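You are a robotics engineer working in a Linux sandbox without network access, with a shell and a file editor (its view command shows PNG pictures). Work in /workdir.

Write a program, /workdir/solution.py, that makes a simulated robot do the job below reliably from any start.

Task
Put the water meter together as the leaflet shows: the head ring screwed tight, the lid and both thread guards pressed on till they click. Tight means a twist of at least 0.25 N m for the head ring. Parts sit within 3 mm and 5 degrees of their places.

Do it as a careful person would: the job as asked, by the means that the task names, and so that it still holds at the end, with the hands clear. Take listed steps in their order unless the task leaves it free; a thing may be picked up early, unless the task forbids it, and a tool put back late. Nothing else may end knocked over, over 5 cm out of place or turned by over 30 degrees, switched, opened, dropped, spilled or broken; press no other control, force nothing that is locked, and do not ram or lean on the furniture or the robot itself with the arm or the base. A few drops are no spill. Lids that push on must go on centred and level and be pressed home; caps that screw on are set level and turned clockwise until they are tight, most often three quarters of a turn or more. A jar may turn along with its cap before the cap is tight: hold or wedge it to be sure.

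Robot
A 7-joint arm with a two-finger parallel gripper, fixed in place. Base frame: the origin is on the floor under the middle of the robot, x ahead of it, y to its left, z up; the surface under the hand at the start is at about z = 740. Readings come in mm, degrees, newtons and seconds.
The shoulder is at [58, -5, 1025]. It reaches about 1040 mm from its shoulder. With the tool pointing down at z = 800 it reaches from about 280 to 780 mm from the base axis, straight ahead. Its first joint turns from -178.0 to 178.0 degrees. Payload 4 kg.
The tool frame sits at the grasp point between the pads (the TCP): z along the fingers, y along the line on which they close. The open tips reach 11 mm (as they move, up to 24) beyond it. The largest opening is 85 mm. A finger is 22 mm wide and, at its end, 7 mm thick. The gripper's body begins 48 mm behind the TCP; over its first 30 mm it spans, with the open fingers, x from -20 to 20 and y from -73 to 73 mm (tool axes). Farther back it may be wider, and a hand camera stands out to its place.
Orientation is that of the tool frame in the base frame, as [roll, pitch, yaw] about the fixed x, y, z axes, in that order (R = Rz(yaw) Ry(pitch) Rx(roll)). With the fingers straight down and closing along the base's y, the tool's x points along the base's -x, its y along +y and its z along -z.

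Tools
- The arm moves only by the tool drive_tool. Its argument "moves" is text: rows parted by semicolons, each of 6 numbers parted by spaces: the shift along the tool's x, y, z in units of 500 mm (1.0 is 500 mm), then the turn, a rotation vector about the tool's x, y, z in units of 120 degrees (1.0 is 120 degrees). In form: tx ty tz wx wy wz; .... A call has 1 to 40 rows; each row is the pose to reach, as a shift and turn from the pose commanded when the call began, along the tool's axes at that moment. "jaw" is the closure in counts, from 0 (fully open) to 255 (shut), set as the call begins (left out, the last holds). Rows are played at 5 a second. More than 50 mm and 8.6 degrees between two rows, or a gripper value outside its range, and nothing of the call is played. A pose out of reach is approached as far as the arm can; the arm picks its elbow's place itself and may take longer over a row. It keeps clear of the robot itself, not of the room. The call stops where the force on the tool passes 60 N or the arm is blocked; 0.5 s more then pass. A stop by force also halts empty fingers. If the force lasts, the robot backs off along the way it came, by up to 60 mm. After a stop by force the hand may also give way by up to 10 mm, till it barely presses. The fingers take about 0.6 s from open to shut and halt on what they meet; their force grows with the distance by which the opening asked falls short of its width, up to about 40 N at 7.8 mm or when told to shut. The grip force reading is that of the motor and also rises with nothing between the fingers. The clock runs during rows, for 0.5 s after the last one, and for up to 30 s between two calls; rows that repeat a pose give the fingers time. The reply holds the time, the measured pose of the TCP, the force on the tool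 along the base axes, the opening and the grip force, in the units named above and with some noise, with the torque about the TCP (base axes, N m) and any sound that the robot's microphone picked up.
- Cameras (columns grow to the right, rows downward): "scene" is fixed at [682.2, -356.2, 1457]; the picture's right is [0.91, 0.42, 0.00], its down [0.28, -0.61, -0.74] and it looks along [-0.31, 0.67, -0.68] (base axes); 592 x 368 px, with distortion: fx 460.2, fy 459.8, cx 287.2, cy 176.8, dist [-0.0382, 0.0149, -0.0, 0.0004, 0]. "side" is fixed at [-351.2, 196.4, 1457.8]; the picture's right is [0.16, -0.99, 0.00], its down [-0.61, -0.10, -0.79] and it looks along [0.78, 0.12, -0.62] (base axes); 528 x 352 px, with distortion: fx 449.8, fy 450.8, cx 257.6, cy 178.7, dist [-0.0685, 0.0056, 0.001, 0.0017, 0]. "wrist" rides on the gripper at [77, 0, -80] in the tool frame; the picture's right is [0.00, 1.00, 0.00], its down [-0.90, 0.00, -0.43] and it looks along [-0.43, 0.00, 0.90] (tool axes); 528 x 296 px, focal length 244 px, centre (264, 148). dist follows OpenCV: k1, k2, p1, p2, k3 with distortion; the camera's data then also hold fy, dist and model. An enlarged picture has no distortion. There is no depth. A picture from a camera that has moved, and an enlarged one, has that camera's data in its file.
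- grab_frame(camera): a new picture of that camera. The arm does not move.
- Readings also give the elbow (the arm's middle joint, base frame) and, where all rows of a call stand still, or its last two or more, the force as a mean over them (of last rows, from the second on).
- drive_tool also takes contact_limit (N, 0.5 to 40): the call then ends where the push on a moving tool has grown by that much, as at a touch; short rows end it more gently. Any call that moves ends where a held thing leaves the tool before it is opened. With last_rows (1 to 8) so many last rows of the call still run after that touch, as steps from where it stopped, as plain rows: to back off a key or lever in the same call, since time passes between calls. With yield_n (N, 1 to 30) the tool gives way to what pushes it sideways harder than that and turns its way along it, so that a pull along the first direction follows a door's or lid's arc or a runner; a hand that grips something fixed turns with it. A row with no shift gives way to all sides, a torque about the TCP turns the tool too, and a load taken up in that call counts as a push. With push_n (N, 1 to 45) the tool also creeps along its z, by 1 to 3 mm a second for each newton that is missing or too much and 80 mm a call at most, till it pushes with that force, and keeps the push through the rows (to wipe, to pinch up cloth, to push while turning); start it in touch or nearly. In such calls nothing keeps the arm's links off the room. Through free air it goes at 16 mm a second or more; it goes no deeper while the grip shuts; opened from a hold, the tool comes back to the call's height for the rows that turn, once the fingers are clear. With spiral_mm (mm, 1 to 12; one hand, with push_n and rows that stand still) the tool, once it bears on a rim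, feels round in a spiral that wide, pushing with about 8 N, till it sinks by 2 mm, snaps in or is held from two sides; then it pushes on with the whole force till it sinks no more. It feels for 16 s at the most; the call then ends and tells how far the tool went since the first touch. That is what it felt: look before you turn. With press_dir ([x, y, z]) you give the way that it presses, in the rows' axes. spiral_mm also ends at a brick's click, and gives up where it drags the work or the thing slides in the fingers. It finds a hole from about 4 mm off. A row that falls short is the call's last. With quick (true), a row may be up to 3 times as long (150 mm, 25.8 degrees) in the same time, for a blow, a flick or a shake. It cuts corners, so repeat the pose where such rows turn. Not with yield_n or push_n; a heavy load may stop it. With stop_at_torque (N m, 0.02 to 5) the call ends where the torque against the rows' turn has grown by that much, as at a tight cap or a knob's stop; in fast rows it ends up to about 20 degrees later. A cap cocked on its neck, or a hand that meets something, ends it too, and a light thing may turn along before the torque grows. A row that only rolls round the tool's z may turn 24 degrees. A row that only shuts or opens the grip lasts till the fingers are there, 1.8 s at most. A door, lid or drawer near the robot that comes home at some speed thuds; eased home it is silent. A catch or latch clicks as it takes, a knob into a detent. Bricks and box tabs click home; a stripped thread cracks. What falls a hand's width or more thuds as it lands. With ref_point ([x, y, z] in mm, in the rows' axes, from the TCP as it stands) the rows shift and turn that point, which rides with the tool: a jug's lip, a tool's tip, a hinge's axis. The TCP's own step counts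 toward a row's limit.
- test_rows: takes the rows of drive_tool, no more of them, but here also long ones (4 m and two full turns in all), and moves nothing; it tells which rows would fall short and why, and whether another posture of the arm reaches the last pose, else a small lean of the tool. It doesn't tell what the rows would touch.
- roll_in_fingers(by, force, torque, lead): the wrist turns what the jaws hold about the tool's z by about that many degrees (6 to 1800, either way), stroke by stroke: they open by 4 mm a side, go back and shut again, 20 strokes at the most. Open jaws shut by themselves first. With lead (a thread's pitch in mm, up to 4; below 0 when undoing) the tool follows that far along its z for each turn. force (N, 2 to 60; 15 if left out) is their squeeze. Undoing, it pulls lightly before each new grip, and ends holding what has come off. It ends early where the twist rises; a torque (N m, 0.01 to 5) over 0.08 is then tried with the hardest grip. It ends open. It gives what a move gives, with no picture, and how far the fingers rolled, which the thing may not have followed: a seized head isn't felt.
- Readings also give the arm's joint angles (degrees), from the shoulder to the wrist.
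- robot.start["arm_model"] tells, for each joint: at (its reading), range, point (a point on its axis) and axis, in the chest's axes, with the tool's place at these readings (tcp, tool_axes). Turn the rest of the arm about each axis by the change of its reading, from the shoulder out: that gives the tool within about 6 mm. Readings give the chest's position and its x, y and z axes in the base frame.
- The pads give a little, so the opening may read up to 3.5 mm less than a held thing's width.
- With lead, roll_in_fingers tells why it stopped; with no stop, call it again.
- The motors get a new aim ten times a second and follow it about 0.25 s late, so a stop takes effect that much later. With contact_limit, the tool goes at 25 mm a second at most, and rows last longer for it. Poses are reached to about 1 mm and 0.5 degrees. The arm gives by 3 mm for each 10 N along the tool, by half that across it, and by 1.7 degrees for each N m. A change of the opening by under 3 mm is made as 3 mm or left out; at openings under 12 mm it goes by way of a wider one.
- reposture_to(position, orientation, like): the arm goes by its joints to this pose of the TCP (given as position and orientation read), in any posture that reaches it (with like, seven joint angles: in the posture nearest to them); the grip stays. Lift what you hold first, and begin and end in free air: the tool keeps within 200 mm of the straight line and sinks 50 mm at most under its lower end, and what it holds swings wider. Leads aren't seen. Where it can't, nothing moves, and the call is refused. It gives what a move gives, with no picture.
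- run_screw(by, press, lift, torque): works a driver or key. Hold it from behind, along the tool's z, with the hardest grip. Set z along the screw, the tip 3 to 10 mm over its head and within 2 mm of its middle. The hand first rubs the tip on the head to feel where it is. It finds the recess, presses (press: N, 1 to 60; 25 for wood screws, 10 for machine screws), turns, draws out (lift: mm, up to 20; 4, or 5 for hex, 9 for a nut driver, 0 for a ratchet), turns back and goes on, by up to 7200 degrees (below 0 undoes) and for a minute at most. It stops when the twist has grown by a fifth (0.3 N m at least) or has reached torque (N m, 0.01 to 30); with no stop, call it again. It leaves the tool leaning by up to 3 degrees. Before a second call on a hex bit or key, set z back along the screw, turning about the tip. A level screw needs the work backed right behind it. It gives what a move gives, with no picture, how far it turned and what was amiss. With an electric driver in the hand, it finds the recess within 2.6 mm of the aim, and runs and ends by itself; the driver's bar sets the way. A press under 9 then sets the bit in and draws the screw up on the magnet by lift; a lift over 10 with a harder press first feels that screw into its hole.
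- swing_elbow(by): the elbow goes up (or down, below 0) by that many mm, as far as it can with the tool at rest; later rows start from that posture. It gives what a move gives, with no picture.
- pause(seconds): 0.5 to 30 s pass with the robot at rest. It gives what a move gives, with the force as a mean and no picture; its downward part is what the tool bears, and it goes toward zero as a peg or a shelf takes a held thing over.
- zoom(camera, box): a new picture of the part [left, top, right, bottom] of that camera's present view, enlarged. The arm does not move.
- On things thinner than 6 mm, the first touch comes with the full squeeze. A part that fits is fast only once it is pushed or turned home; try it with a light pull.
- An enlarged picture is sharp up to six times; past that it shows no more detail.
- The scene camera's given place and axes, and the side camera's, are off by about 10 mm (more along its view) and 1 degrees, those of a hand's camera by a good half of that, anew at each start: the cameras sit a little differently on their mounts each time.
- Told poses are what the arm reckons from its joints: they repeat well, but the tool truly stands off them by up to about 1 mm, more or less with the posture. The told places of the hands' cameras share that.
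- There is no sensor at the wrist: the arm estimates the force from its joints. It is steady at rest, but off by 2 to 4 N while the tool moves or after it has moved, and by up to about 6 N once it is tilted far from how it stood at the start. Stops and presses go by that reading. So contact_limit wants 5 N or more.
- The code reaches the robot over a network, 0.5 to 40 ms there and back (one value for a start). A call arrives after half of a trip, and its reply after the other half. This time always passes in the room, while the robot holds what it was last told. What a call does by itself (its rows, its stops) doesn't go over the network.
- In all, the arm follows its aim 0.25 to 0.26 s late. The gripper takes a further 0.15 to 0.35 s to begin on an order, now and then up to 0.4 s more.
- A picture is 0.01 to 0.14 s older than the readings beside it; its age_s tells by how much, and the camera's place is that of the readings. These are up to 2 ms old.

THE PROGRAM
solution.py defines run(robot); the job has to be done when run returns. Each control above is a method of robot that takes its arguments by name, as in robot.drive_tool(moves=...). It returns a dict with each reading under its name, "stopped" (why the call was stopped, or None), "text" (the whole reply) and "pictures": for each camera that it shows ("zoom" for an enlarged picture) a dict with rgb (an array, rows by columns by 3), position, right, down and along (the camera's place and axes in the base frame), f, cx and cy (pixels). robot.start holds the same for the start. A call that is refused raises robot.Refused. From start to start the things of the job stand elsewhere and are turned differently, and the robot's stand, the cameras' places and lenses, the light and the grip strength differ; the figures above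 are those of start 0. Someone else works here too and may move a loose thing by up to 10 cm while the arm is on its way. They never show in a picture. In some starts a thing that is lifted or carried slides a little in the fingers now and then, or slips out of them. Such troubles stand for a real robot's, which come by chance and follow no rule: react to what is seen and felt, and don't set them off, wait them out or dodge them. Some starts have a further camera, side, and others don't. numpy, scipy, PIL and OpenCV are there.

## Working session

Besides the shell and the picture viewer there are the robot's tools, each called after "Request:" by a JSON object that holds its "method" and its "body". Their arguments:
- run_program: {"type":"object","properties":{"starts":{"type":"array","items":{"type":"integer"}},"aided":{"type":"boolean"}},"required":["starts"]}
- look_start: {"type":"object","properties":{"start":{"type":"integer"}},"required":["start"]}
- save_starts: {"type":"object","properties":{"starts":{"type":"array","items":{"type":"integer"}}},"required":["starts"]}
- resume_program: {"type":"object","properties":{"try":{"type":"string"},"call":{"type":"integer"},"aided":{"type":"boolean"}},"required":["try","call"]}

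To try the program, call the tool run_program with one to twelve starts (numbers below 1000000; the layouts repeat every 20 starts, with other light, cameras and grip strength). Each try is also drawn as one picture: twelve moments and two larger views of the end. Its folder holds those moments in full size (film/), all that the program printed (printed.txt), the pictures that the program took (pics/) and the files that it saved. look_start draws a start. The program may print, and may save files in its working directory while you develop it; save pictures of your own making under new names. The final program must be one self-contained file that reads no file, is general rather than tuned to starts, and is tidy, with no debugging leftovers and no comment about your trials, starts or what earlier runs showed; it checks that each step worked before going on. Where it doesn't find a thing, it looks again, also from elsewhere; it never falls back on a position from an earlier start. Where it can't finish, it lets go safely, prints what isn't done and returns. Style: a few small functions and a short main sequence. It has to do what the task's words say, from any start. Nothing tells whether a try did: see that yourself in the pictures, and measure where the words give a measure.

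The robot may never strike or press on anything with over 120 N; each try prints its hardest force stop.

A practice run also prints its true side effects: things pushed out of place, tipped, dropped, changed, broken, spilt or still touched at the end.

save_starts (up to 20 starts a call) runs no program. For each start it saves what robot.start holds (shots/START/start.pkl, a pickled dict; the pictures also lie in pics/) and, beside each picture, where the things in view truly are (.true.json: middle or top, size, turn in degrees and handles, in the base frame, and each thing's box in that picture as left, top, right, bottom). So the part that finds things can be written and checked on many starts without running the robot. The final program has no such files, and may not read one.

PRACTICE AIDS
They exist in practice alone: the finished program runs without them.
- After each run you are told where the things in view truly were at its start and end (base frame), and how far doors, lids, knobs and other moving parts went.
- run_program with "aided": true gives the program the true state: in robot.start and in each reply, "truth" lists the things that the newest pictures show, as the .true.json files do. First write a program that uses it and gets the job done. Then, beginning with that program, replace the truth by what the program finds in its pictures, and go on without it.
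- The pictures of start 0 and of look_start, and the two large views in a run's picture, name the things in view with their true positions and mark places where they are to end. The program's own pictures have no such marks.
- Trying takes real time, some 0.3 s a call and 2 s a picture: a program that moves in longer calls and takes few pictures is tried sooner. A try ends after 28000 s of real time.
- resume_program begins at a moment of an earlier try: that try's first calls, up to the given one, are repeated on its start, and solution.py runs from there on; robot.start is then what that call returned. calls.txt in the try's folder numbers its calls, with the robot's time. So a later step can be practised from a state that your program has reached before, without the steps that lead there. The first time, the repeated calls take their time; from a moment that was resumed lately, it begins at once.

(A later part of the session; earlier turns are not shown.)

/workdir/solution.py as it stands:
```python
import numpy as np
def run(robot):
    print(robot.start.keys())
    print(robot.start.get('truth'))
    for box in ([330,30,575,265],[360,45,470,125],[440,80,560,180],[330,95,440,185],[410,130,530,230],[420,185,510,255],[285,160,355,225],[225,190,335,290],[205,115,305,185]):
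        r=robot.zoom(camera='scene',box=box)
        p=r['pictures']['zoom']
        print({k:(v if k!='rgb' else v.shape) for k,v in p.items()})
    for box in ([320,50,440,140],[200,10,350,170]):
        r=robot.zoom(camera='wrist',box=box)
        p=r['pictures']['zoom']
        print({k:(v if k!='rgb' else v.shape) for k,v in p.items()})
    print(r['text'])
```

View /workdir/runs/002_start0/film.png

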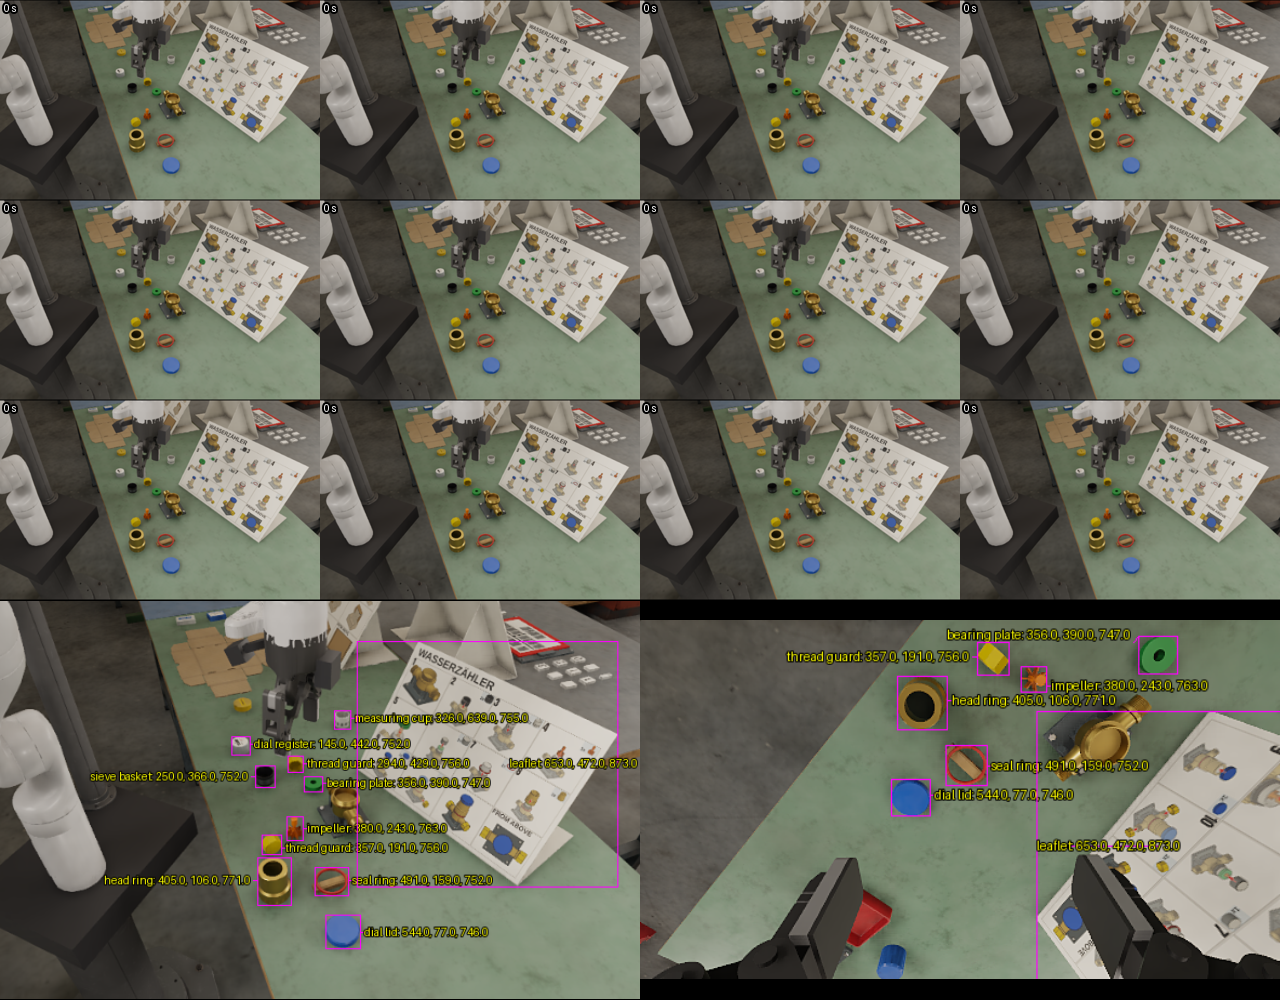

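```bash
cd /workdir; python3 -c "
import cv2, numpy as np
ims=[]
for i in range(20):
    im=cv2.imread(f'shots/{i}/pics/000_wrist.png')
    cv2.putText(im,str(i),(5,25),0,0.9,(0,255,255),2)
    ims.append(im)
cv2.imwrite(f'tmp/a.png',np.vstack([np.hstack(ims[r*4:r*4+4]) for r in range(5)]))
import pickle, json
for i in range(20):
    s=pickle.load(open(f'shots/{i}/start.pkl','rb'))
    T={}
    for c in s['pictures']:
        for t in json.load(open(f'shots/{i}/pics/000_{c}.true.json'))['things']:
            T[(t['name'],tuple(t.get('centre',t.get('top'))))]=t
    print(i, s['position'], s['joint angles'], list(s['pictures']))
    print('    ',' '.join(f\"{t['name'].split()[-1][:4]}({t['centre'][0]:.0f},{t['centre'][1]:.0f};{t.get('yaw',0):.0f})\" for t in T.values()))
"
```

```text
0 [434.0, 151.7, 1062.1] [-20.0, 23.4, -61.6, 86.9, 20.5, 82.1, 137.5] ['scene', 'wrist', 'side']
     bask(250,366;73) cup(326,639;-177) impe(380,243;166) plat(356,390;27) regi(145,442;141) ring(491,159;-45) ring(405,106;14) lid(544,77;64) guar(294,429;-127) guar(357,191;-102) leaf(653,472;-27)
1 [401.0, 212.4, 1088.9] [6.4, 15.2, -33.6, 83.7, 8.2, 83.7, 140.0] ['scene', 'wrist', 'side']
     bask(542,186;145) cup(653,506;-168) impe(396,413;51) plat(535,642;161) regi(297,565;131) ring(633,230;-45) ring(720,313;-16) lid(813,207;-152) guar(423,483;-72) guar(512,277;-132)
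2 [413.2, 232.5, 1114.1] [21.6, 15.9, -16.4, 76.0, 4.4, 88.7, 142.5] ['scene', 'wrist', 'side']
     bask(511,333;-75) cup(341,244;-157) impe(525,214;178) plat(442,333;-64) regi(563,-101;-58) ring(410,-85;-90) ring(633,-16;159) lid(289,-49;127) guar(441,-11;-125) guar(381,83;-147)
3 [191.8, 323.2, 1096.2] [67.5, 5.0, -0.1, 91.9, 0.0, 83.0, 112.5] ['scene', 'wrist', 'side']
     bask(473,576;-42) cup(282,346;-150) impe(340,219;-178) plat(388,396;54) regi(392,518;8) ring(527,195;-45) ring(619,257;176) lid(746,138;175) guar(385,292;-94) guar(544,287;-126)
4 [192.0, 417.3, 1020.1] [71.7, 19.1, -0.8, 88.0, 0.2, 72.9, 107.6] ['scene', 'wrist', 'side']
     bask(318,531;-51) cup(576,289;48) impe(536,508;9) plat(382,473;83) regi(261,302;19) ring(527,195;-45) ring(451,536;-24) lid(761,180;-9) guar(337,289;-105) guar(444,167;-86) tin(92,643;-45) wall(16,713;0)
5 [442.1, 119.9, 1023.8] [-24.0, 24.0, -59.3, 93.0, 21.2, 75.2, 141.3] ['scene', 'wrist', 'side']
     bask(422,-79;-92) cup(404,43;-139) impe(353,143;-79) plat(317,-91;141) regi(549,-237;-105) ring(410,-234;-90) ring(515,24;-35) lid(388,-373;-150) guar(336,-21;-162) guar(460,-172;-139) tin(420,390;-90)
6 [403.6, 162.4, 1041.6] [-10.4, 15.6, -45.7, 94.3, 11.5, 75.0, 142.8] ['scene', 'wrist', 'side']
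     bask(272,452;142) cup(396,416;177) impe(351,713;151) plat(486,596;103) regi(369,590;53) ring(527,336;-45) ring(638,445;-64) lid(586,537;-156) guar(354,453;-119) guar(448,366;-115)
7 [259.7, 357.1, 1020.2] [58.3, 15.5, -3.0, 93.3, 0.9, 71.3, 118.4] ['scene', 'wrist', 'side']
     bask(498,380;115) cup(342,749;-62) impe(303,421;12) plat(223,562;15) regi(368,602;-133) ring(456,265;-45) ring(277,229;-31) lid(611,274;168) guar(248,384;-137) guar(417,307;-97)
8 [256.5, 381.3, 1044.9] [61.7, 17.1, -1.1, 86.3, 0.3, 76.7, 117.1] ['scene', 'wrist', 'side']
     bask(116,476;-162) cup(286,582;137) impe(361,661;146) plat(147,649;164) regi(489,530;-44) ring(421,302;-46) ring(474,392;124) lid(622,264;-55) guar(285,396;-119) guar(334,300;-85)
9 [308.8, 341.0, 1021.7] [52.2, 17.0, -1.9, 90.8, 0.6, 72.2, 125.7] ['scene', 'wrist', 'side']
     bask(396,520;-15) cup(252,390;68) impe(363,385;37) plat(237,276;-86) regi(447,454;99) ring(491,159;-45) ring(612,284;-116) lid(434,66;-62) guar(362,257;-111) guar(334,196;-126)
10 [261.0, -378.4, 1064.5] [-61.4, 16.4, 1.2, 83.6, -0.4, 80.0, -117.6] ['scene', 'wrist', 'side']
     bask(599,-288;146) cup(306,-62;-161) impe(393,155;-38) plat(521,-246;-44) regi(560,-5;157) ring(408,-284;-91) ring(623,-464;52) lid(483,-407;131) guar(447,28;-136) guar(328,-148;-136) tray(450,-625;-90)
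11 [370.8, 271.8, 1009.8] [33.1, 16.8, -10.3, 93.8, 3.1, 69.7, 135.9] ['scene', 'wrist', 'side']
     bask(299,723;-150) cup(269,566;-95) impe(590,494;-36) plat(221,513;45) regi(625,385;172) ring(492,369;-41) ring(418,304;-92) lid(538,628;-37) guar(407,468;-137) guar(333,426;-84)
12 [472.1, 269.0, 1024.4] [23.0, 27.3, -16.3, 76.0, 7.5, 77.8, 140.9] ['scene', 'wrist', 'side']
     bask(599,370;148) cup(321,723;138) impe(670,411;88) plat(362,611;-49) regi(249,542;63) ring(527,265;-45) ring(596,477;-40) lid(809,314;-75) guar(340,427;-127) guar(393,402;-92)
13 [337.6, 283.0, 1022.2] [41.1, 13.8, -5.4, 95.2, 1.4, 71.1, 133.2] ['scene', 'wrist', 'side']
     bask(559,358;-107) cup(440,496;-137) impe(411,121;-56) plat(246,351;-45) regi(191,424;-143) ring(456,195;-45) ring(542,242;-159) lid(501,456;-55) guar(247,277;-71) guar(310,258;-93)
14 [25.2, 438.6, 1092.5] [95.6, 17.4, 1.8, 77.0, -0.5, 85.5, 86.1] ['scene', 'wrist', 'side']
     bask(356,228;-131) cup(489,267;-133) impe(435,150;-51) plat(571,464;60) regi(230,563;48) ring(526,197;-49) ring(357,410;64) lid(603,280;-162) guar(320,335;-98) guar(400,263;-110) tin(92,643;-45) wall(16,713;0)
15 [-2.4, 376.4, 1105.6] [98.3, 9.3, -1.1, 85.3, 0.1, 85.3, 80.6] ['scene', 'wrist', 'side']
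     bask(185,468;7) cup(246,649;-128) impe(351,442;-20) plat(303,587;18) regi(375,559;70) ring(492,301;-48) ring(456,591;-40) lid(551,414;41) guar(327,338;-119) guar(396,319;-119)
16 [536.6, 88.2, 1013.0] [-20.5, 35.6, -55.3, 78.3, 29.0, 80.8, 145.8] ['scene', 'wrist', 'side']
     bask(502,441;25) cup(439,410;30) impe(391,590;-75) plat(248,422;-8) regi(376,445;124) ring(562,159;-45) ring(619,73;-120) lid(682,322;166) guar(334,362;-87) guar(379,247;-130) tray(831,-53;-45)
17 [308.5, 341.2, 1081.4] [53.9, 15.2, 0.0, 82.1, 0.2, 82.7, 126.2] ['scene', 'wrist', 'side']
     bask(194,428;146) cup(282,439;178) impe(96,420;-99) plat(348,479;25) regi(284,660;152) ring(456,194;-45) ring(378,132;-59) lid(609,141;-16) guar(226,371;-104) guar(319,262;-116)
18 [-52.2, 421.5, 1010.3] [89.0, 21.0, -22.3, 89.1, 8.2, 71.6, 67.5] ['scene', 'wrist', 'side']
     bask(164,543;149) cup(492,351;98) impe(327,343;-91) plat(291,442;34) regi(263,548;81) ring(456,265;-45) ring(353,589;174) lid(588,368;167) guar(251,339;-94) guar(351,295;-90) tin(21,714;-45)
19 [525.8, 136.5, 1076.5] [-9.1, 30.5, -45.9, 68.9, 21.4, 88.9, 146.9] ['scene', 'wrist', 'side']
     bask(214,374;-99) cup(303,408;-138) impe(529,466;149) plat(361,458;-59) regi(338,568;-51) ring(491,230;-45) ring(426,160;149) lid(607,307;126) guar(381,348;-90) guar(301,308;-84) tray(760,18;-45)
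```

View /workdir/tmp/a.png

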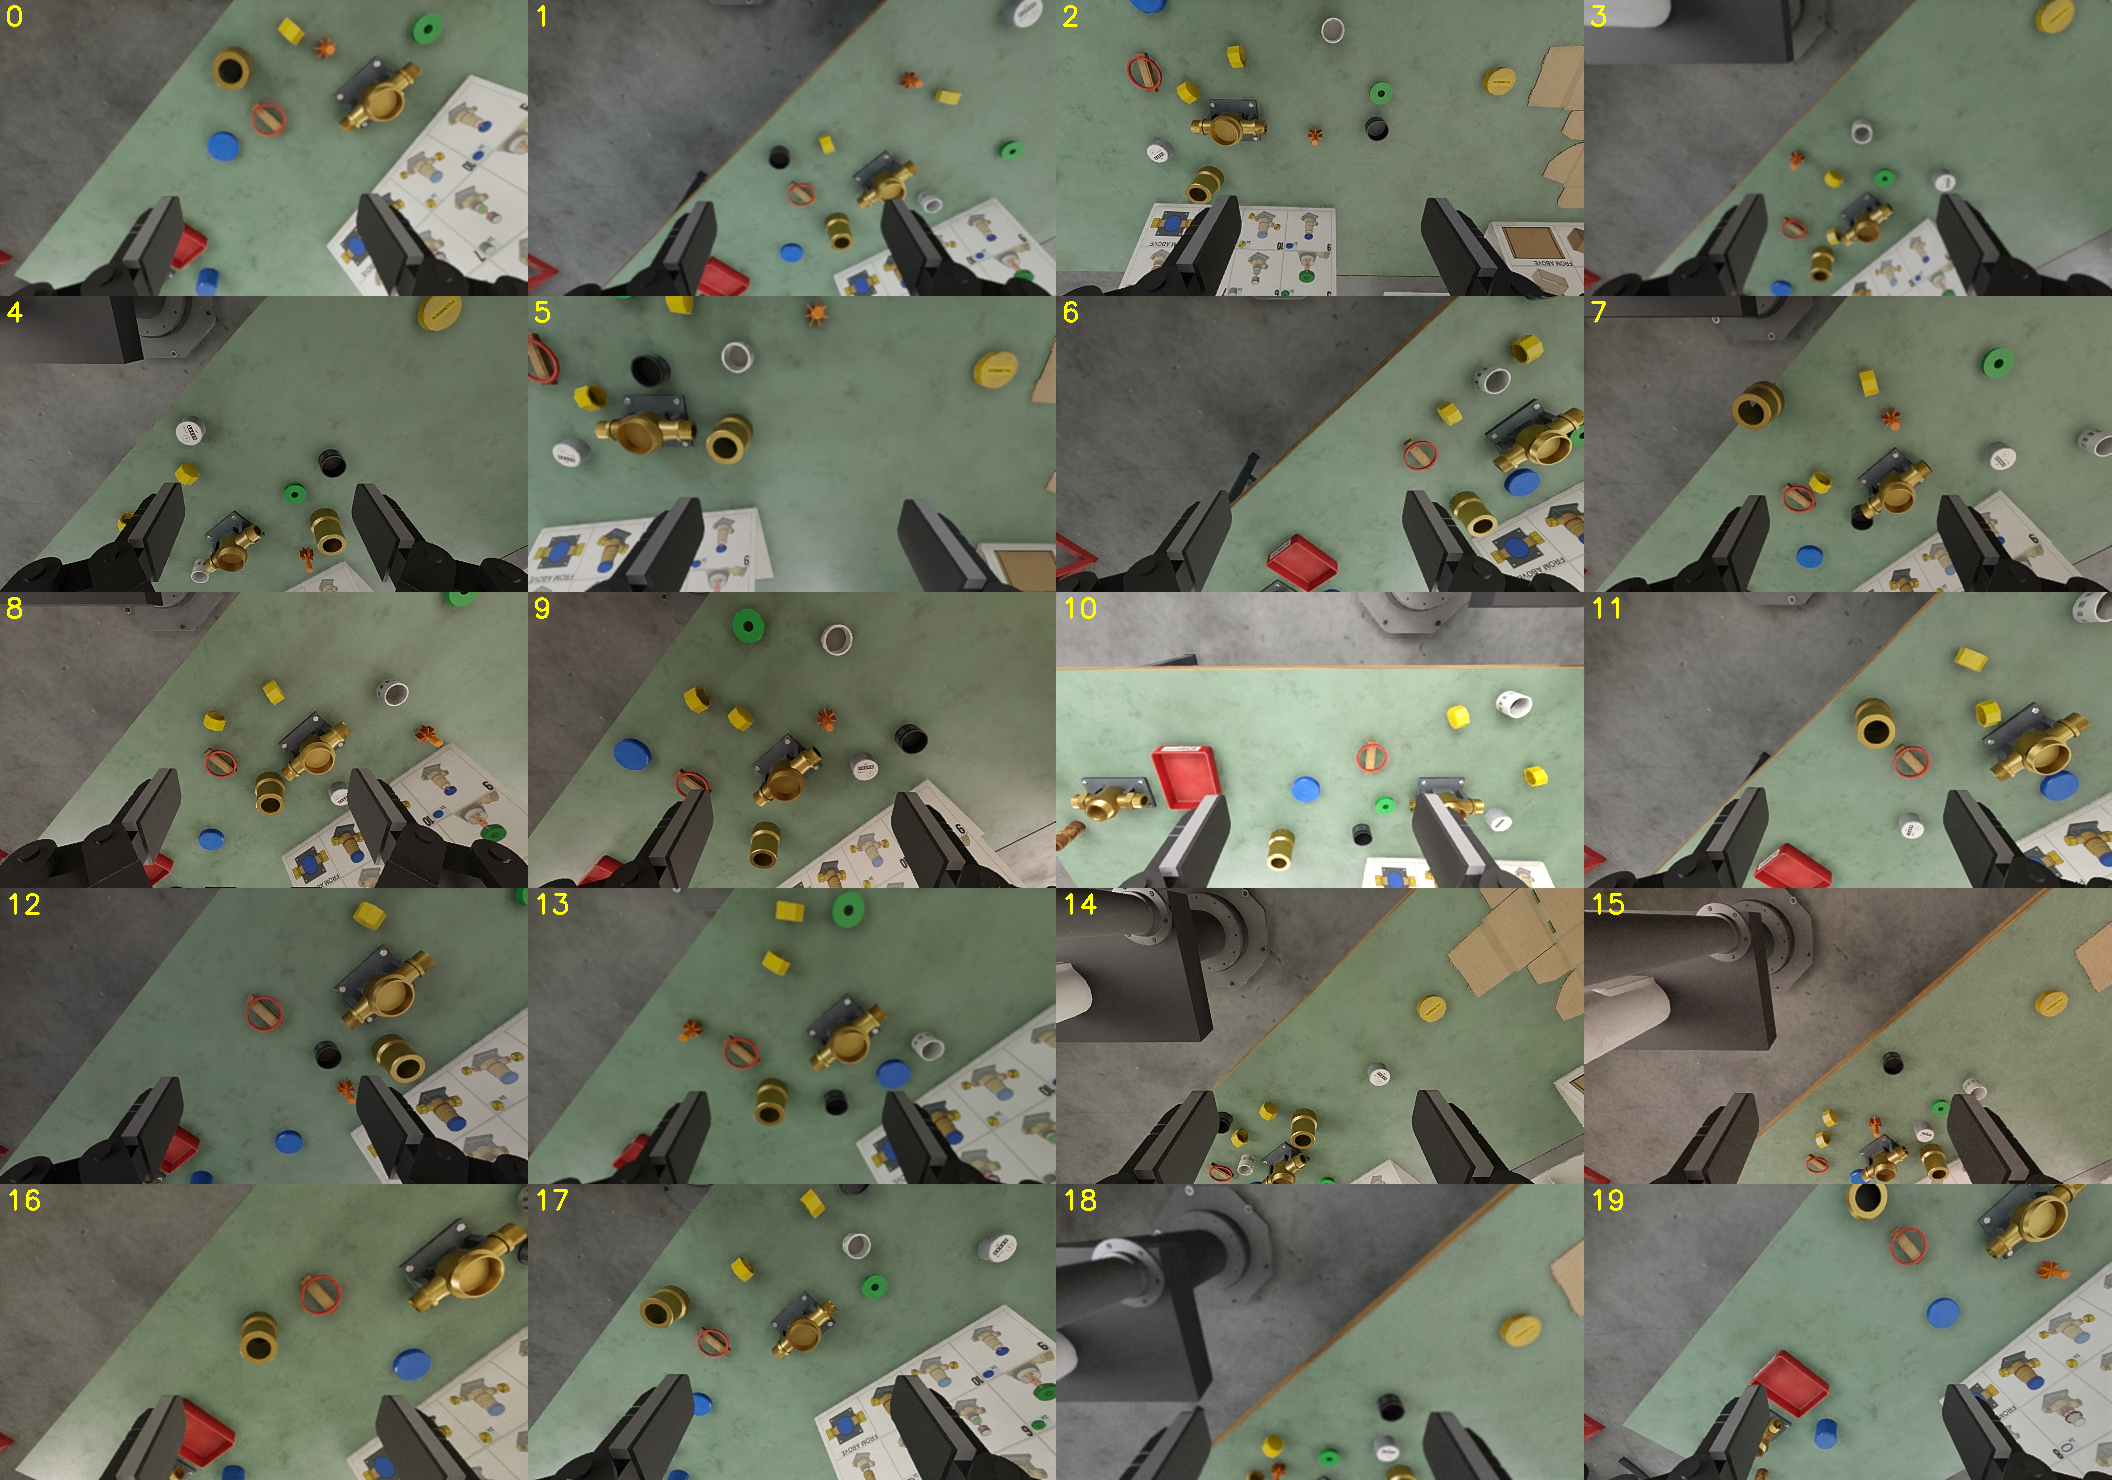

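```bash
mkdir -p /workdir/dev; cd /workdir/dev; cat > base0.py <<'EOF'
import numpy as np, cv2, time, pickle
from scipy.spatial.transform import Rotation as Rot

def tool_axes(heading, lean=0.0):
    return Rot.from_euler('xyz',[180,0,180+heading],degrees=True).as_matrix() @ Rot.from_euler('y',lean,degrees=True).as_matrix()

class Arm:
    def __init__(s, robot):
        s.robot=robot; s.take(robot.start); s.log=[]
    def take(s, r):
        s.r=r
        s.p=np.array(r['position'],float); s.R=Rot.from_euler('xyz',r['orientation'],degrees=True).as_matrix()
        return r
    def show(s, tag=''):
        r=s.r
        print(tag, r['time_s'], r['position'], r['orientation'], 'F',r['contact_force'], 'M', r['moment'], 'op',r['opening'], r['grasp_force'], r['joint angles'], r['stopped'], list(r.get('pictures',{})))
    def go(s, p, R=None, step=40, turn=7, hold=1, **kw):
        R=s.R if R is None else R
        d=s.R.T@(np.array(p,float)-s.p); w=Rot.from_matrix(s.R.T@R).as_rotvec(degrees=True)
        n=int(max(1,np.ceil(np.linalg.norm(d)/step),np.ceil(np.linalg.norm(w)/turn)))
        n=min(n,39-hold)
        rows=[np.r_[d/500,w/120]*k/n for k in list(range(1,n+1))+[n]*hold]
        t=time.time()
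        r=s.take(s.robot.drive_tool(moves=';'.join(' '.join('%.6f'%v for v in row) for row in rows),**kw))
        s.show('go %.1fs'%(time.time()-t))
        return r
    def zoom(s, P, half, cam='wrist'):
        c=s.p+s.R@np.array([77.3,0,-80.6]); 
        A=s.R@np.array([[0,1,0],[-.9027,0,-.4303],[-.4303,0,.9027]]).T
        q=A.T@(np.array(P)-c); u=264+244*q[0]/q[2]; v=148+244*q[1]/q[2]; h=244*half/q[2]
        box=[int(max(0,u-h)),int(max(0,v-h)),int(min(528,u+h)),int(min(296,v+h))]
        t=time.time()
        r=s.robot.zoom(camera=cam,box=box)
        print('zoom',box,'%.1fs'%(time.time()-t))
        s.log.append(dict(p=s.p,R=s.R,pic=r['pictures']['zoom'],r={k:v for k,v in r.items() if k!='pictures'}))
        return r['pictures']['zoom']
EOF
cd /workdir; python3 -c "
import pickle,numpy as np
s=pickle.load(open('shots/0/start.pkl','rb'))
def ray(p,u,v): 
    d=p['along']+p['right']*(u-p['cx'])/p['f']+p['down']*(v-p['cy'])/p['f']; return p['position'],d/np.linalg.norm(d)
rs=[ray(s['pictures']['wrist'],386,102),ray(s['pictures']['scene'],319,181)]
A=sum(np.eye(3)-np.outer(d,d) for o,d in rs); b=sum((np.eye(3)-np.outer(d,d))@o for o,d in rs); print(np.linalg.solve(A,b))
from scipy.spatial.transform import Rotation as Rot
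for i in range(4):
  s=pickle.load(open(f'shots/{i}/start.pkl','rb'))
  R=Rot.from_euler('xyz',s['orientation'],degrees=True).as_matrix(); w=s['pictures']['wrist']
  print(R.T@(w['position']-s['position']),R.T@w['right'],R.T@w['down'],R.T@w['along'])
"
cat dev/base0.py > solution.py; cat >> solution.py <<'EOF'
def run(robot):
    a=Arm(robot); a.show()
    H=np.array([442,318,810.])
    r=a.go([H[0],H[1],1000],tool_axes(0)); print(r['text'])
    for h,z in [(0,960),(0,880),(-45,880),(-90,880),(-135,880),(-180,880),(-225,880),(-270,880),(-270,960),(-180,960),(-90,960)]:
        R=tool_axes(h)
        p=np.array([H[0],H[1],z])-R[:,0]*(40 if z<900 else 10)
        a.go(p,R)
        a.zoom(H-[0,0,20],75)
        a.zoom(H,33)
    print(a.r['text'])
    pickle.dump(a.log,open('log.pkl','wb'))
EOF
```

```text
[447.17502482 327.69488791 788.14047878]
[ 7.75812246e+01  1.93163149e-14 -8.04296810e+01] [-2.90033140e-03  1.00000000e+00  8.98765017e-05] [-0.90230084 -0.0025     -0.43105224] [-0.43105224 -0.0014      0.90230084]
[ 7.72405560e+01  4.04385446e-02 -8.04653644e+01] [3.00872207e-04 9.99999349e-01 1.24585349e-03] [-9.02750925e-01  8.50449596e-04 -4.29975422e-01] [-4.29976426e-01 -8.75772396e-04  9.02850772e-01]
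[ 7.72002315e+01  6.52603455e-02 -8.05000000e+01] [-6.54667979e-04  1.00000267e+00  1.30000000e-03] [-9.02901417e-01 -2.41405815e-05 -4.29800000e-01] [-0.42980301 -0.00134985  0.9029    ]
[ 7.74002312e+01 -6.49112799e-02 -8.06000000e+01] [-0.00104533  0.9999997  -0.001     ] [-0.90299915 -0.00127603 -0.4297    ] [-4.29701440e-01  4.50030573e-04  9.03000000e-01]
```

Request:
{"method": "run_program", "body": {"starts": [0]}}

```text
start 0: the program ran to its end; ended at 26 s after 34 calls; force stops 0; side effects: none; picture: runs/004_start0/film.png
truly, at the start (base frame, mm): sieve basket middle [250.0, 366.0, 752.0], turned 73.0 degrees; measuring cup middle [326.0, 639.0, 755.0], turned -177.0 degrees; impeller middle [380.0, 243.0, 763.0], turned 166.0 degrees; bearing plate middle [356.0, 390.0, 747.0], turned 27.0 degrees; dial register middle [145.0, 442.0, 752.0], turned 141.0 degrees; seal ring middle [491.0, 159.0, 752.0], turned -45.0 degrees; head ring middle [405.0, 106.0, 771.0], turned 14.0 degrees; dial lid middle [544.0, 77.0, 746.0], turned 64.0 degrees; thread guard middle [294.0, 429.0, 756.0], turned -127.0 degrees; thread guard middle [357.0, 191.0, 756.0], turned -102.0 degrees; leaflet middle [653.0, 472.0, 873.0], turned -27.0 degrees
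truly, at the end (base frame, mm): sieve basket middle [250.0, 366.0, 752.0], turned 73.0 degrees; measuring cup middle [326.0, 639.0, 755.0], turned -177.0 degrees; impeller middle [380.0, 243.0, 763.0], turned 166.0 degrees; bearing plate middle [356.0, 390.0, 747.0], turned 27.0 degrees; dial register middle [145.0, 442.0, 752.0], turned 141.0 degrees; seal ring middle [491.0, 159.0, 752.0], turned -45.0 degrees; head ring middle [405.0, 106.0, 771.0], turned 14.0 degrees; dial lid middle [544.0, 77.0, 746.0], turned 64.0 degrees; thread guard middle [294.0, 429.0, 756.0], turned -127.0 degrees; thread guard middle [357.0, 191.0, 756.0], turned -102.0 degrees; leaflet middle [653.0, 472.0, 873.0], turned -27.0 degrees
5, -47.5, 82.3, 36.4, 66.2, 115.6] None []
zoom [157, 0, 372, 198] 0.4s
zoom [212, 44, 318, 150] 0.4s
go 1.3s 6.7 [470.2, 290.1, 880.6] [-179.9, 0.2, 134.8] F [2.1, 0.6, -1.2] M [-0.01, 0.37, 0.1] op 85.2 0.0 [13.5, 41.0, -36.9, 88.2, 27.3, 60.1, 77.2] None []
zoom [156, 0, 371, 198] 0.6s
zoom [210, 45, 316, 150] 0.4s
go 1.2s 8.9 [441.6, 277.4, 879.6] [180.0, -0.1, 90.3] F [0.5, 1.8, -0.6] M [-0.26, 0.01, 0.1] op 85.2 0.0 [19.1, 34.9, -26.0, 95.0, 18.0, 54.2, 38.7] None []
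zoom [156, 0, 372, 198] 0.5s
zoom [211, 44, 318, 150] 0.4s
go 1.3s 11.1 [413.9, 290.2, 880.9] [-179.9, -0.1, 44.9] F [2.8, 0.2, -0.5] M [0.08, 0.43, 0.03] op 85.2 0.2 [29.6, 31.4, -14.2, 98.2, 9.3, 51.5, -2.6] None []
zoom [157, 0, 371, 198] 0.4s
zoom [211, 46, 317, 151] 0.4s
go 1.4s 13.3 [401.7, 318.2, 878.7] [-180.0, 0.2, -0.3] F [0.5, 1.7, -2.0] M [-0.19, -0.03, 0.0] op 85.2 0.1 [41.2, 31.7, -2.2, 96.5, 1.2, 51.9, -44.1] None []
zoom [155, 0, 372, 199] 0.7s
zoom [210, 44, 317, 151] 0.4s
go 1.4s 15.5 [414.5, 346.6, 880.5] [179.8, -0.1, -45.0] F [-0.1, 2.3, -2.8] M [-0.38, -0.13, 0.05] op 85.2 0.1 [50.5, 34.7, 9.9, 90.7, -6.6, 55.4, -83.5] None []
zoom [157, 0, 371, 198] 0.4s
zoom [212, 45, 317, 151] 0.5s
go 1.4s 17.7 [442.0, 357.5, 879.8] [-179.9, 0.2, -89.7] F [0.1, 1.6, -2.7] M [-0.33, 0.04, 0.07] op 85.2 0.1 [55.7, 38.5, 21.4, 85.4, -15.5, 58.8, -120.2] None []
zoom [156, 0, 372, 199] 0.5s
zoom [211, 45, 317, 151] 0.4s
go 0.8s 19.1 [441.9, 327.8, 961.2] [180.0, -0.3, -90.2] F [0.1, 3.2, -2.3] M [-0.47, -0.13, 0.06] op 85.2 0.1 [55.0, 31.2, 23.4, 82.2, -12.4, 69.4, -120.3] None []
zoom [192, 32, 335, 174] 0.7s
zoom [230, 75, 297, 142] 0.5s
go 2.0s 22.5 [431.3, 318.1, 959.4] [-179.6, -0.2, 0.1] F [-0.3, 1.7, -3.3] M [-0.15, -0.03, -0.02] op 85.2 0.0 [41.2, 28.2, 1.3, 85.5, -0.8, 65.9, -39.6] None []
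zoom [193, 31, 337, 174] 0.4s
zoom [231, 74, 299, 142] 0.4s
go 2.1s 25.9 [441.9, 308.5, 959.3] [-179.8, -0.1, 89.9] F [1.0, 1.4, -2.6] M [-0.14, 0.23, 0.11] op 85.2 0.2 [26.0, 30.5, -20.3, 83.9, 10.8, 67.5, 42.1] None []
zoom [192, 32, 336, 175] 0.7s
zoom [230, 75, 298, 143] 0.5s
time_s: 25.9
position: [441.9, 308.5, 959.3]
orientation: [-179.8, -0.1, 89.9]
contact_force: [1.0, 1.4, -2.6]
moment: [-0.14, 0.23, 0.11]
opening: 85.2
grasp_force: 0.2
joint angles: [26.0, 30.5, -20.3, 83.9, 10.8, 67.5, 42.1]
elbow: [252.9, 87.9, 1387.8]
joints allow a turn about the tool's z of: [280.0, -170.0]
chest position: [-0.1, -0.0, 1024.9]
chest axes: [[1.0, 0.0, 0.0], [0.0, 1.0, 0.0], [0.0, 0.0, 1.0]]
```

```bash
cd /workdir; d=$(ls -d runs/* | tail -1); ls $d $d/pics | head -30; cat $d/printed.txt
```

```text
runs/004_start0:
calls.txt
film
film.png
log.pkl
pics
printed.txt
solution.py

runs/004_start0/pics:
000_scene.json
000_scene.png
000_side.json
000_side.png
000_wrist.json
000_wrist.png
003_zoom.json
003_zoom.png
004_zoom.json
004_zoom.png
006_zoom.json
006_zoom.png
007_zoom.json
007_zoom.png
010_zoom.json
010_zoom.png
011_zoom.json
011_zoom.png
013_zoom.json
013_zoom.png
 0.0 [434.0, 151.7, 1062.1] [180.0, -0.2, -180.0] F [0.0, 0.0, 0.0] M [0.0, 0.0, 0.0] op 85.2 0.0 [-20.0, 23.4, -61.6, 86.9, 20.5, 82.1, 137.5] None ['scene', 'wrist', 'side']
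go 1.2s 1.9 [442.2, 317.9, 999.6] [-179.9, -0.2, -180.0] F [-0.4, 2.2, -2.3] M [-0.28, -0.13, -0.02] op 85.2 0.1 [10.8, 37.4, -53.1, 77.2, 29.4, 79.8, 116.9] None []
time_s: 1.9
position: [442.2, 317.9, 999.6]
orientation: [-179.9, -0.2, -180.0]
contact_force: [-0.4, 2.2, -2.3]
moment: [-0.28, -0.13, -0.02]
opening: 85.2
grasp_force: 0.1
joint angles: [10.8, 37.4, -53.1, 77.2, 29.4, 79.8, 116.9]
elbow: [308.0, 38.9, 1362.1]
joints allow a turn about the tool's z of: [360.0, -80.0]
chest position: [-0.1, -0.0, 1024.9]
chest axes: [[1.0, 0.0, 0.0], [0.0, 1.0, 0.0], [0.0, 0.0, 1.0]]
go 0.7s 3.0 [451.8, 318.5, 959.9] [179.8, 0.3, 180.0] F [-0.2, 2.7, -2.7] M [-0.31, -0.06, 0.17] op 85.2 0.0 [10.7, 39.9, -51.5, 80.7, 31.7, 74.1, 115.8] None []
zoom [191, 30, 334, 174] 0.6s
zoom [228, 73, 296, 141] 0.4s
go 0.9s 4.4 [482.4, 317.2, 879.9] [-180.0, 0.0, 180.0] F [0.3, 1.2, -3.0] M [0.0, 0.03, 0.11] op 85.2 0.1 [11.5, 47.5, -47.5, 82.3, 36.4, 66.2, 115.6] None []
zoom [157, 0, 372, 198] 0.4s
zoom [212, 44, 318, 150] 0.4s
go 1.3s 6.7 [470.2, 290.1, 880.6] [-179.9, 0.2, 134.8] F [2.1, 0.6, -1.2] M [-0.01, 0.37, 0.1] op 85.2 0.0 [13.5, 41.0, -36.9, 88.2, 27.3, 60.1, 77.2] None []
zoom [156, 0, 371, 198] 0.6s
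zoom [210, 45, 316, 150] 0.4s
go 1.2s 8.9 [441.6, 277.4, 879.6] [180.0, -0.1, 90.3] F [0.5, 1.8, -0.6] M [-0.26, 0.01, 0.1] op 85.2 0.0 [19.1, 34.9, -26.0, 95.0, 18.0, 54.2, 38.7] None []
zoom [156, 0, 372, 198] 0.5s
zoom [211, 44, 318, 150] 0.4s
go 1.3s 11.1 [413.9, 290.2, 880.9] [-179.9, -0.1, 44.9] F [2.8, 0.2, -0.5] M [0.08, 0.43, 0.03] op 85.2 0.2 [29.6, 31.4, -14.2, 98.2, 9.3, 51.5, -2.6] None []
zoom [157, 0, 371, 198] 0.4s
zoom [211, 46, 317, 151] 0.4s
go 1.4s 13.3 [401.7, 318.2, 878.7] [-180.0, 0.2, -0.3] F [0.5, 1.7, -2.0] M [-0.19, -0.03, 0.0] op 85.2 0.1 [41.2, 31.7, -2.2, 96.5, 1.2, 51.9, -44.1] None []
zoom [155, 0, 372, 199] 0.7s
zoom [210, 44, 317, 151] 0.4s
go 1.4s 15.5 [414.5, 346.6, 880.5] [179.8, -0.1, -45.0] F [-0.1, 2.3, -2.8] M [-0.38, -0.13, 0.05] op 85.2 0.1 [50.5, 34.7, 9.9, 90.7, -6.6, 55.4, -83.5] None []
zoom [157, 0, 371, 198] 0.4s
zoom [212, 45, 317, 151] 0.5s
go 1.4s 17.7 [442.0, 357.5, 879.8] [-179.9, 0.2, -89.7] F [0.1, 1.6, -2.7] M [-0.33, 0.04, 0.07] op 85.2 0.1 [55.7, 38.5, 21.4, 85.4, -15.5, 58.8, -120.2] None []
zoom [156, 0, 372, 199] 0.5s
zoom [211, 45, 317, 151] 0.4s
go 0.8s 19.1 [441.9, 327.8, 961.2] [180.0, -0.3, -90.2] F [0.1, 3.2, -2.3] M [-0.47, -0.13, 0.06] op 85.2 0.1 [55.0, 31.2, 23.4, 82.2, -12.4, 69.4, -120.3] None []
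zoom [192, 32, 335, 174] 0.7s
zoom [230, 75, 297, 142] 0.5s
go 2.0s 22.5 [431.3, 318.1, 959.4] [-179.6, -0.2, 0.1] F [-0.3, 1.7, -3.3] M [-0.15, -0.03, -0.02] op 85.2 0.0 [41.2, 28.2, 1.3, 85.5, -0.8, 65.9, -39.6] None []
zoom [193, 31, 337, 174] 0.4s
zoom [231, 74, 299, 142] 0.4s
go 2.1s 25.9 [441.9, 308.5, 959.3] [-179.8, -0.1, 89.9] F [1.0, 1.4, -2.6] M [-0.14, 0.23, 0.11] op 85.2 0.2 [26.0, 30.5, -20.3, 83.9, 10.8, 67.5, 42.1] None []
zoom [192, 32, 336, 175] 0.7s
zoom [230, 75, 298, 143] 0.5s
time_s: 25.9
position: [441.9, 308.5, 959.3]
orientation: [-179.8, -0.1, 89.9]
contact_force: [1.0, 1.4, -2.6]
moment: [-0.14, 0.23, 0.11]
opening: 85.2
grasp_force: 0.2
joint angles: [26.0, 30.5, -20.3, 83.9, 10.8, 67.5, 42.1]
elbow: [252.9, 87.9, 1387.8]
joints allow a turn about the tool's z of: [280.0, -170.0]
chest position: [-0.1, -0.0, 1024.9]
chest axes: [[1.0, 0.0, 0.0], [0.0, 1.0, 0.0], [0.0, 0.0, 1.0]]
```

```bash
cd /workdir; cat > dev/mont.py <<'EOF'
import sys,cv2,numpy as np
def montage(ims,cols,out='/workdir/tmp/a.png',scale=1.0,labels=None):
    ims=[cv2.resize(i,None,fx=scale,fy=scale,interpolation=cv2.INTER_CUBIC if scale>1 else cv2.INTER_AREA) if scale!=1 else i.copy() for i in ims]
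    h=max(i.shape[0] for i in ims); w=max(i.shape[1] for i in ims)
    rows=(len(ims)+cols-1)//cols
    o=np.zeros((rows*h,cols*w,3),np.uint8)
    for k,i in enumerate(ims):
        if labels: cv2.putText(i,str(labels[k]),(3,14),0,0.5,(0,255,255),1)
        o[k//cols*h:k//cols*h+i.shape[0],k%cols*w:k%cols*w+i.shape[1]]=i
    cv2.imwrite(out,o)
if __name__=='__main__':
    cols=int(sys.argv[1]); sc=float(sys.argv[2]); fs=sys.argv[3:]
    montage([cv2.imread(f) for f in fs],cols,scale=sc,labels=[f.split('/')[-1][:-4] for f in fs])
EOF
python3 dev/mont.py 4 0.9 $(ls runs/004_start0/pics/*zoom.png | head -16)
```

```text
(no output)
```

View /workdir/tmp/a.png

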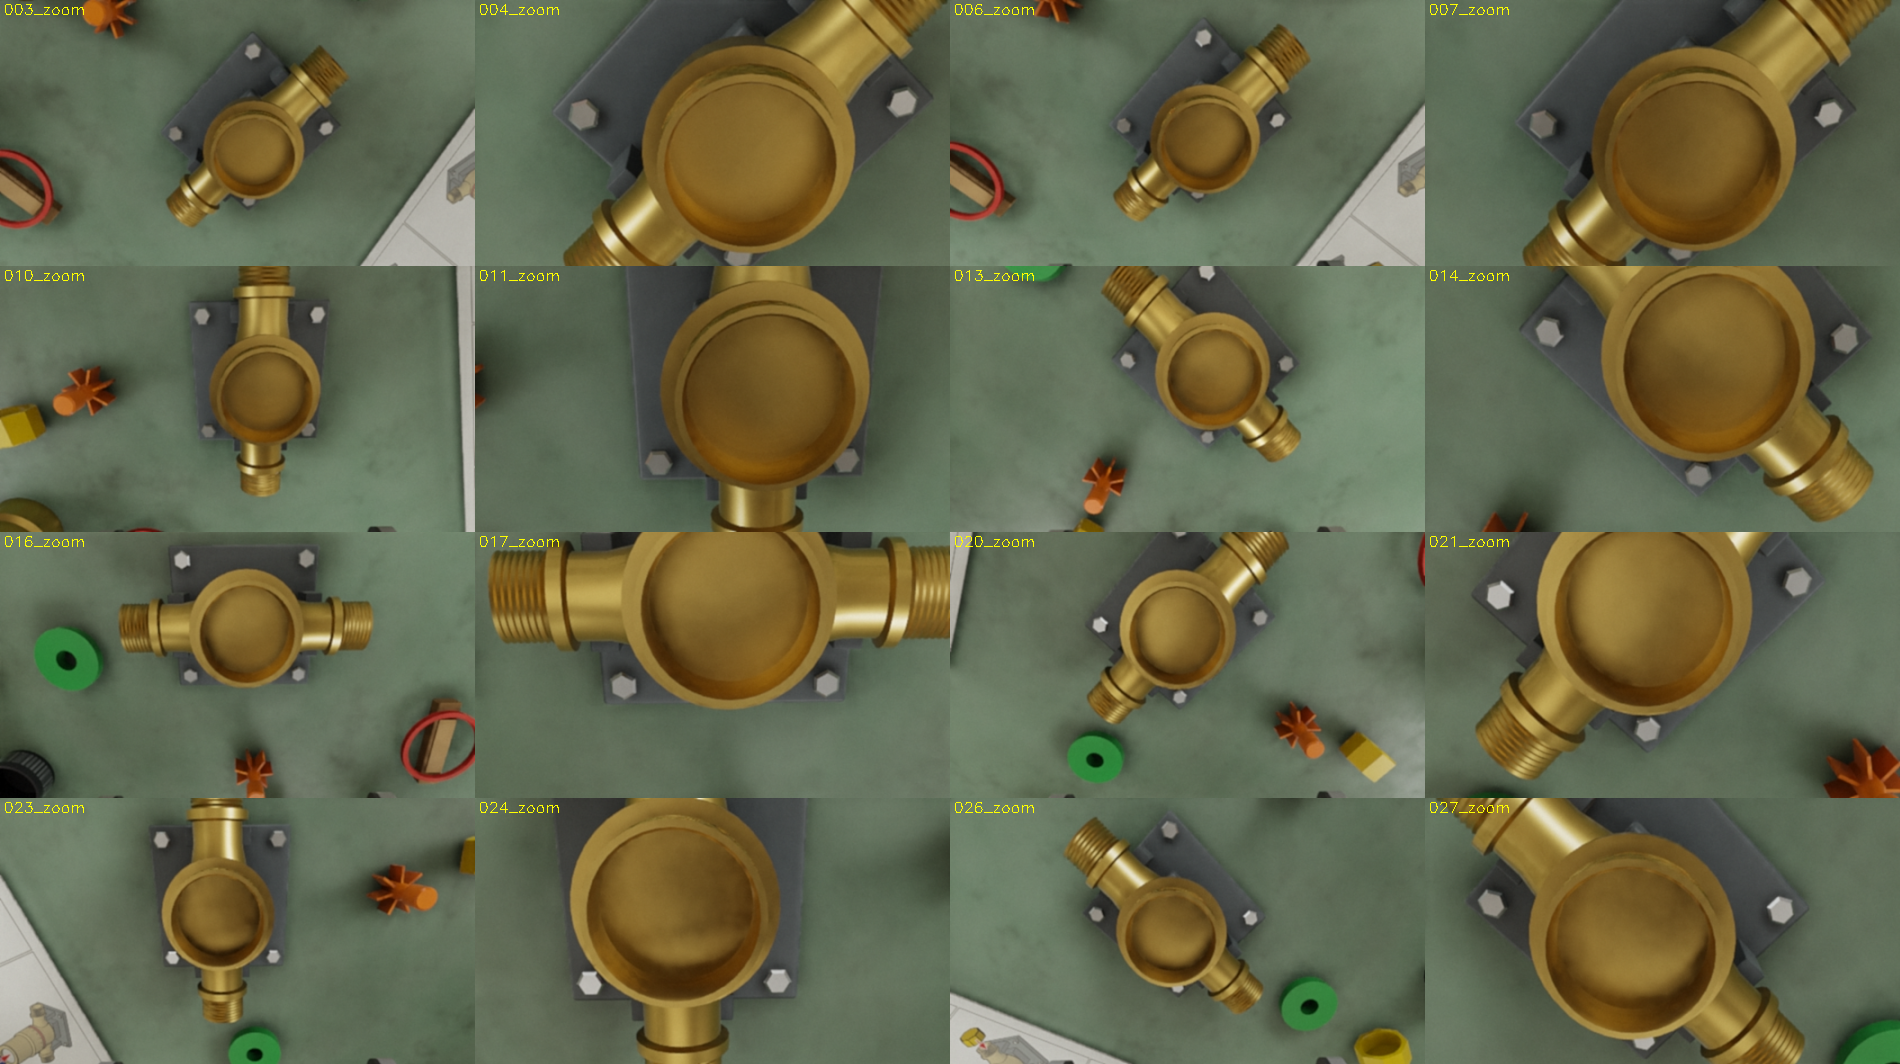

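```bash
cd /workdir; python3 -c "
import pickle,numpy as np
np.set_printoptions(precision=4,suppress=True,linewidth=200)
from scipy.spatial.transform import Rotation as Rot
L=pickle.load(open('runs/004_start0/log.pkl','rb'))
for e in L[:12]:
  w=e['pic']; r=e['r']
  R=Rot.from_euler('xyz',r['orientation'],degrees=True).as_matrix()
  print(r['position'],r['orientation'],w['position'],R.T@(w['position']-r['position']),R.T@w['right'],R.T@w['along'],w['f'],w['cx'],w['cy'],w['age_s'])
print(L[0]['r'].keys())
" 2>&1 | head -30
```

```text
Traceback (most recent call last):
  File "<string>", line 8, in <module>
    R=Rot.from_euler('xyz',r['orientation'],degrees=True).as_matrix()
                           ~^^^^^^^^^^^^^^^
KeyError: 'orientation'
```

```bash
cd /workdir; python3 -c "
import pickle,numpy as np
np.set_printoptions(precision=4,suppress=True,linewidth=200)
from scipy.spatial.transform import Rotation as Rot
L=pickle.load(open('runs/004_start0/log.pkl','rb'))
print(L[0]['r'])
for e in L[:14]:
  w=e['pic']; R=e['R']
  print(e['p'],w['position'],R.T@(w['position']-e['p']),R.T@w['right'],R.T@w['along'],w['f'],w['cx'],w['cy'],w['age_s'])
" 2>&1 | head -30
```

```text
{'stopped': None, 'text': '2.06 times; it has an f, cx and cy of its own', '2.06 times; it has an f, cx and cy of its own': ''}
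[451.8 318.5 959.9] [ 373.9  318.4 1039.9] [ 77.4801   0.1807 -80.4066] [-0.0032  1.      0.0013] [-0.4308 -0.0027  0.9025] 501.5 267.1 242.6 0.025
[451.8 318.5 959.9] [ 373.9  318.4 1039.9] [ 77.4801   0.1807 -80.4066] [-0.0033  1.      0.0013] [-0.4309 -0.0027  0.9025] 1061.9 272.7 326.5 0.031
[482.4 317.2 879.9] [404.9 317.3 960.6] [ 77.5   0.1 -80.7] [-0.003   1.      0.0004] [-0.4304 -0.0016  0.9027] 364.7 263.3 221.3 0.044
[482.4 317.2 879.9] [404.9 317.3 960.7] [ 77.5   0.1 -80.8] [-0.003   1.      0.0003] [-0.4305 -0.0016  0.9026] 681.2 261.2 290.4 0.051
[470.2 290.1 880.6] [415.4 345.3 961. ] [ 77.5011  -0.1295 -80.6709] [-0.0027  1.      0.0001] [-0.4315 -0.0012  0.9022] 364.7 264.7 221.3 0.053
[470.2 290.1 880.6] [415.5 345.3 961.1] [ 77.4303  -0.0587 -80.7708] [-0.0026  1.     -0.    ] [-0.4315 -0.001   0.9021] 687.7 266.8 290.4 0.026
[441.6 277.4 879.6] [441.1 354.8 960.3] [ 77.5423  -0.0947 -80.5648] [-0.0026  1.     -0.0003] [-0.4316 -0.001   0.902 ] 364.7 264.0 221.3 0.028
[441.6 277.4 879.6] [441.2 354.8 960.3] [ 77.5418   0.0053 -80.5648] [-0.0024  1.     -0.0003] [-0.4316 -0.0009  0.902 ] 681.2 262.6 290.4 0.035
[413.9 290.2 880.9] [468.9 344.5 961.9] [ 77.4288   0.2189 -80.8655] [-0.0024  1.0001 -0.0012] [-0.4307  0.0001  0.9026] 364.7 264.0 221.3 0.037
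[413.9 290.2 880.9] [468.9 344.5 961.9] [ 77.4288   0.2189 -80.8655] [-0.0022  1.     -0.0012] [-0.4307  0.0002  0.9026] 687.7 264.0 287.5 0.02
[401.7 318.2 878.7] [479.5 317.8 959.2] [ 77.5196  -0.0074 -80.7711] [-0.0025  1.     -0.0006] [-0.4312 -0.0005  0.9022] 362.9 264.7 220.1 0.022
[401.7 318.2 878.7] [479.6 317.8 959.3] [ 77.6192  -0.0079 -80.8714] [-0.0024  1.     -0.0005] [-0.4311 -0.0005  0.9023] 674.9 265.4 287.7 0.028
[414.5 346.6 880.5] [469.3 292.2 961.1] [ 77.3566  -0.002  -80.4656] [-0.0017  1.     -0.0003] [-0.4292 -0.0005  0.9033] 364.7 264.0 221.3 0.03
[414.5 346.6 880.5] [469.3 292.2 961.1] [ 77.3566  -0.002  -80.4656] [-0.0015  1.0001 -0.0003] [-0.4292 -0.0003  0.9032] 681.2 262.6 287.6 0.037
```

```bash
cd /workdir; sed -i 's/^        print(tag, r\[/        LOG(tag, r[/; s/^        print(.zoom/        LOG("zoom"+'"'"'/' dev/base0.py
cat >> dev/base0.py <<'EOF'
def LOG(*a):
    with open('log.txt','a') as f: print(*a,file=f)
CAM=np.array([77.4,0,-80.6])
def view_pose(P,heading,zenith,dist,lean):
    h=np.radians(heading); z=np.radians(zenith)
    d=np.array([np.cos(h)*np.sin(z),np.sin(h)*np.sin(z),-np.cos(z)])
    R=tool_axes(heading,-lean)
    return np.array(P)-d*dist-R@CAM,R
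EOF
grep -n "LOG" dev/base0.py; python3 -c "
import sys; sys.path.insert(0,'dev'); from base0 import *
print(view_pose([500,0,750],0,70,220,45))"
cat dev/base0.py > solution.py; cat >> solution.py <<'EOF'
def run(robot):
    a=Arm(robot); a.show()
    T=robot.start['truth']
    T=[t for t in T if t['name'] not in('leaflet',)]
    T.append(dict(name='housing',centre=[590,400,780]))
    a.go([450,300,1000],tool_axes(-10))
    for t in T:
        P=np.array(t['centre']); az=np.degrees(np.arctan2(P[1],P[0]-60))
        hs=[az-40] if t['name']!='housing' else [45-1,0,-45]
        for h in hs:
          for zen,dist,lean in ([(10,190,0),(45,220,20),(68,250,43)]):
            if np.hypot(P[0]-60,P[1])>700 and lean==0: lean=25; zen=35; dist=220
            p,R=view_pose(P,h,zen,dist,lean)
            if zen==10: a.go([a.p[0],a.p[1],920]); a.go([p[0],p[1],920],R)
            a.go(p,R); 
            a.zoom(P,max(t.get('size',[0])+[0])*0.62 if t['name']!='housing' else 45); a.log[-1]['name']=t['name']; a.log[-1]['P']=P
          a.go([a.p[0],a.p[1],920])
    pickle.dump(a.log,open('log.pkl','wb'))
EOF
```

```text
16:        LOG(tag, r['time_s'], r['position'], r['orientation'], 'F',r['contact_force'], 'M', r['moment'], 'op',r['opening'], r['grasp_force'], r['joint angles'], r['stopped'], list(r.get('pictures',{})))
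34:        LOG("zoom"+'',box,'%.1fs'%(time.time()-t))
37:def LOG(*a):
(array([ 4.04990495e+02, -1.34049998e-14,  8.22981690e+02]), array([[-7.07106781e-01,  1.22464680e-16,  7.07106781e-01],
       [ 1.73191211e-16,  1.00000000e+00, -1.86204319e-32],
       [-7.07106781e-01,  1.22464680e-16, -7.07106781e-01]]))
```

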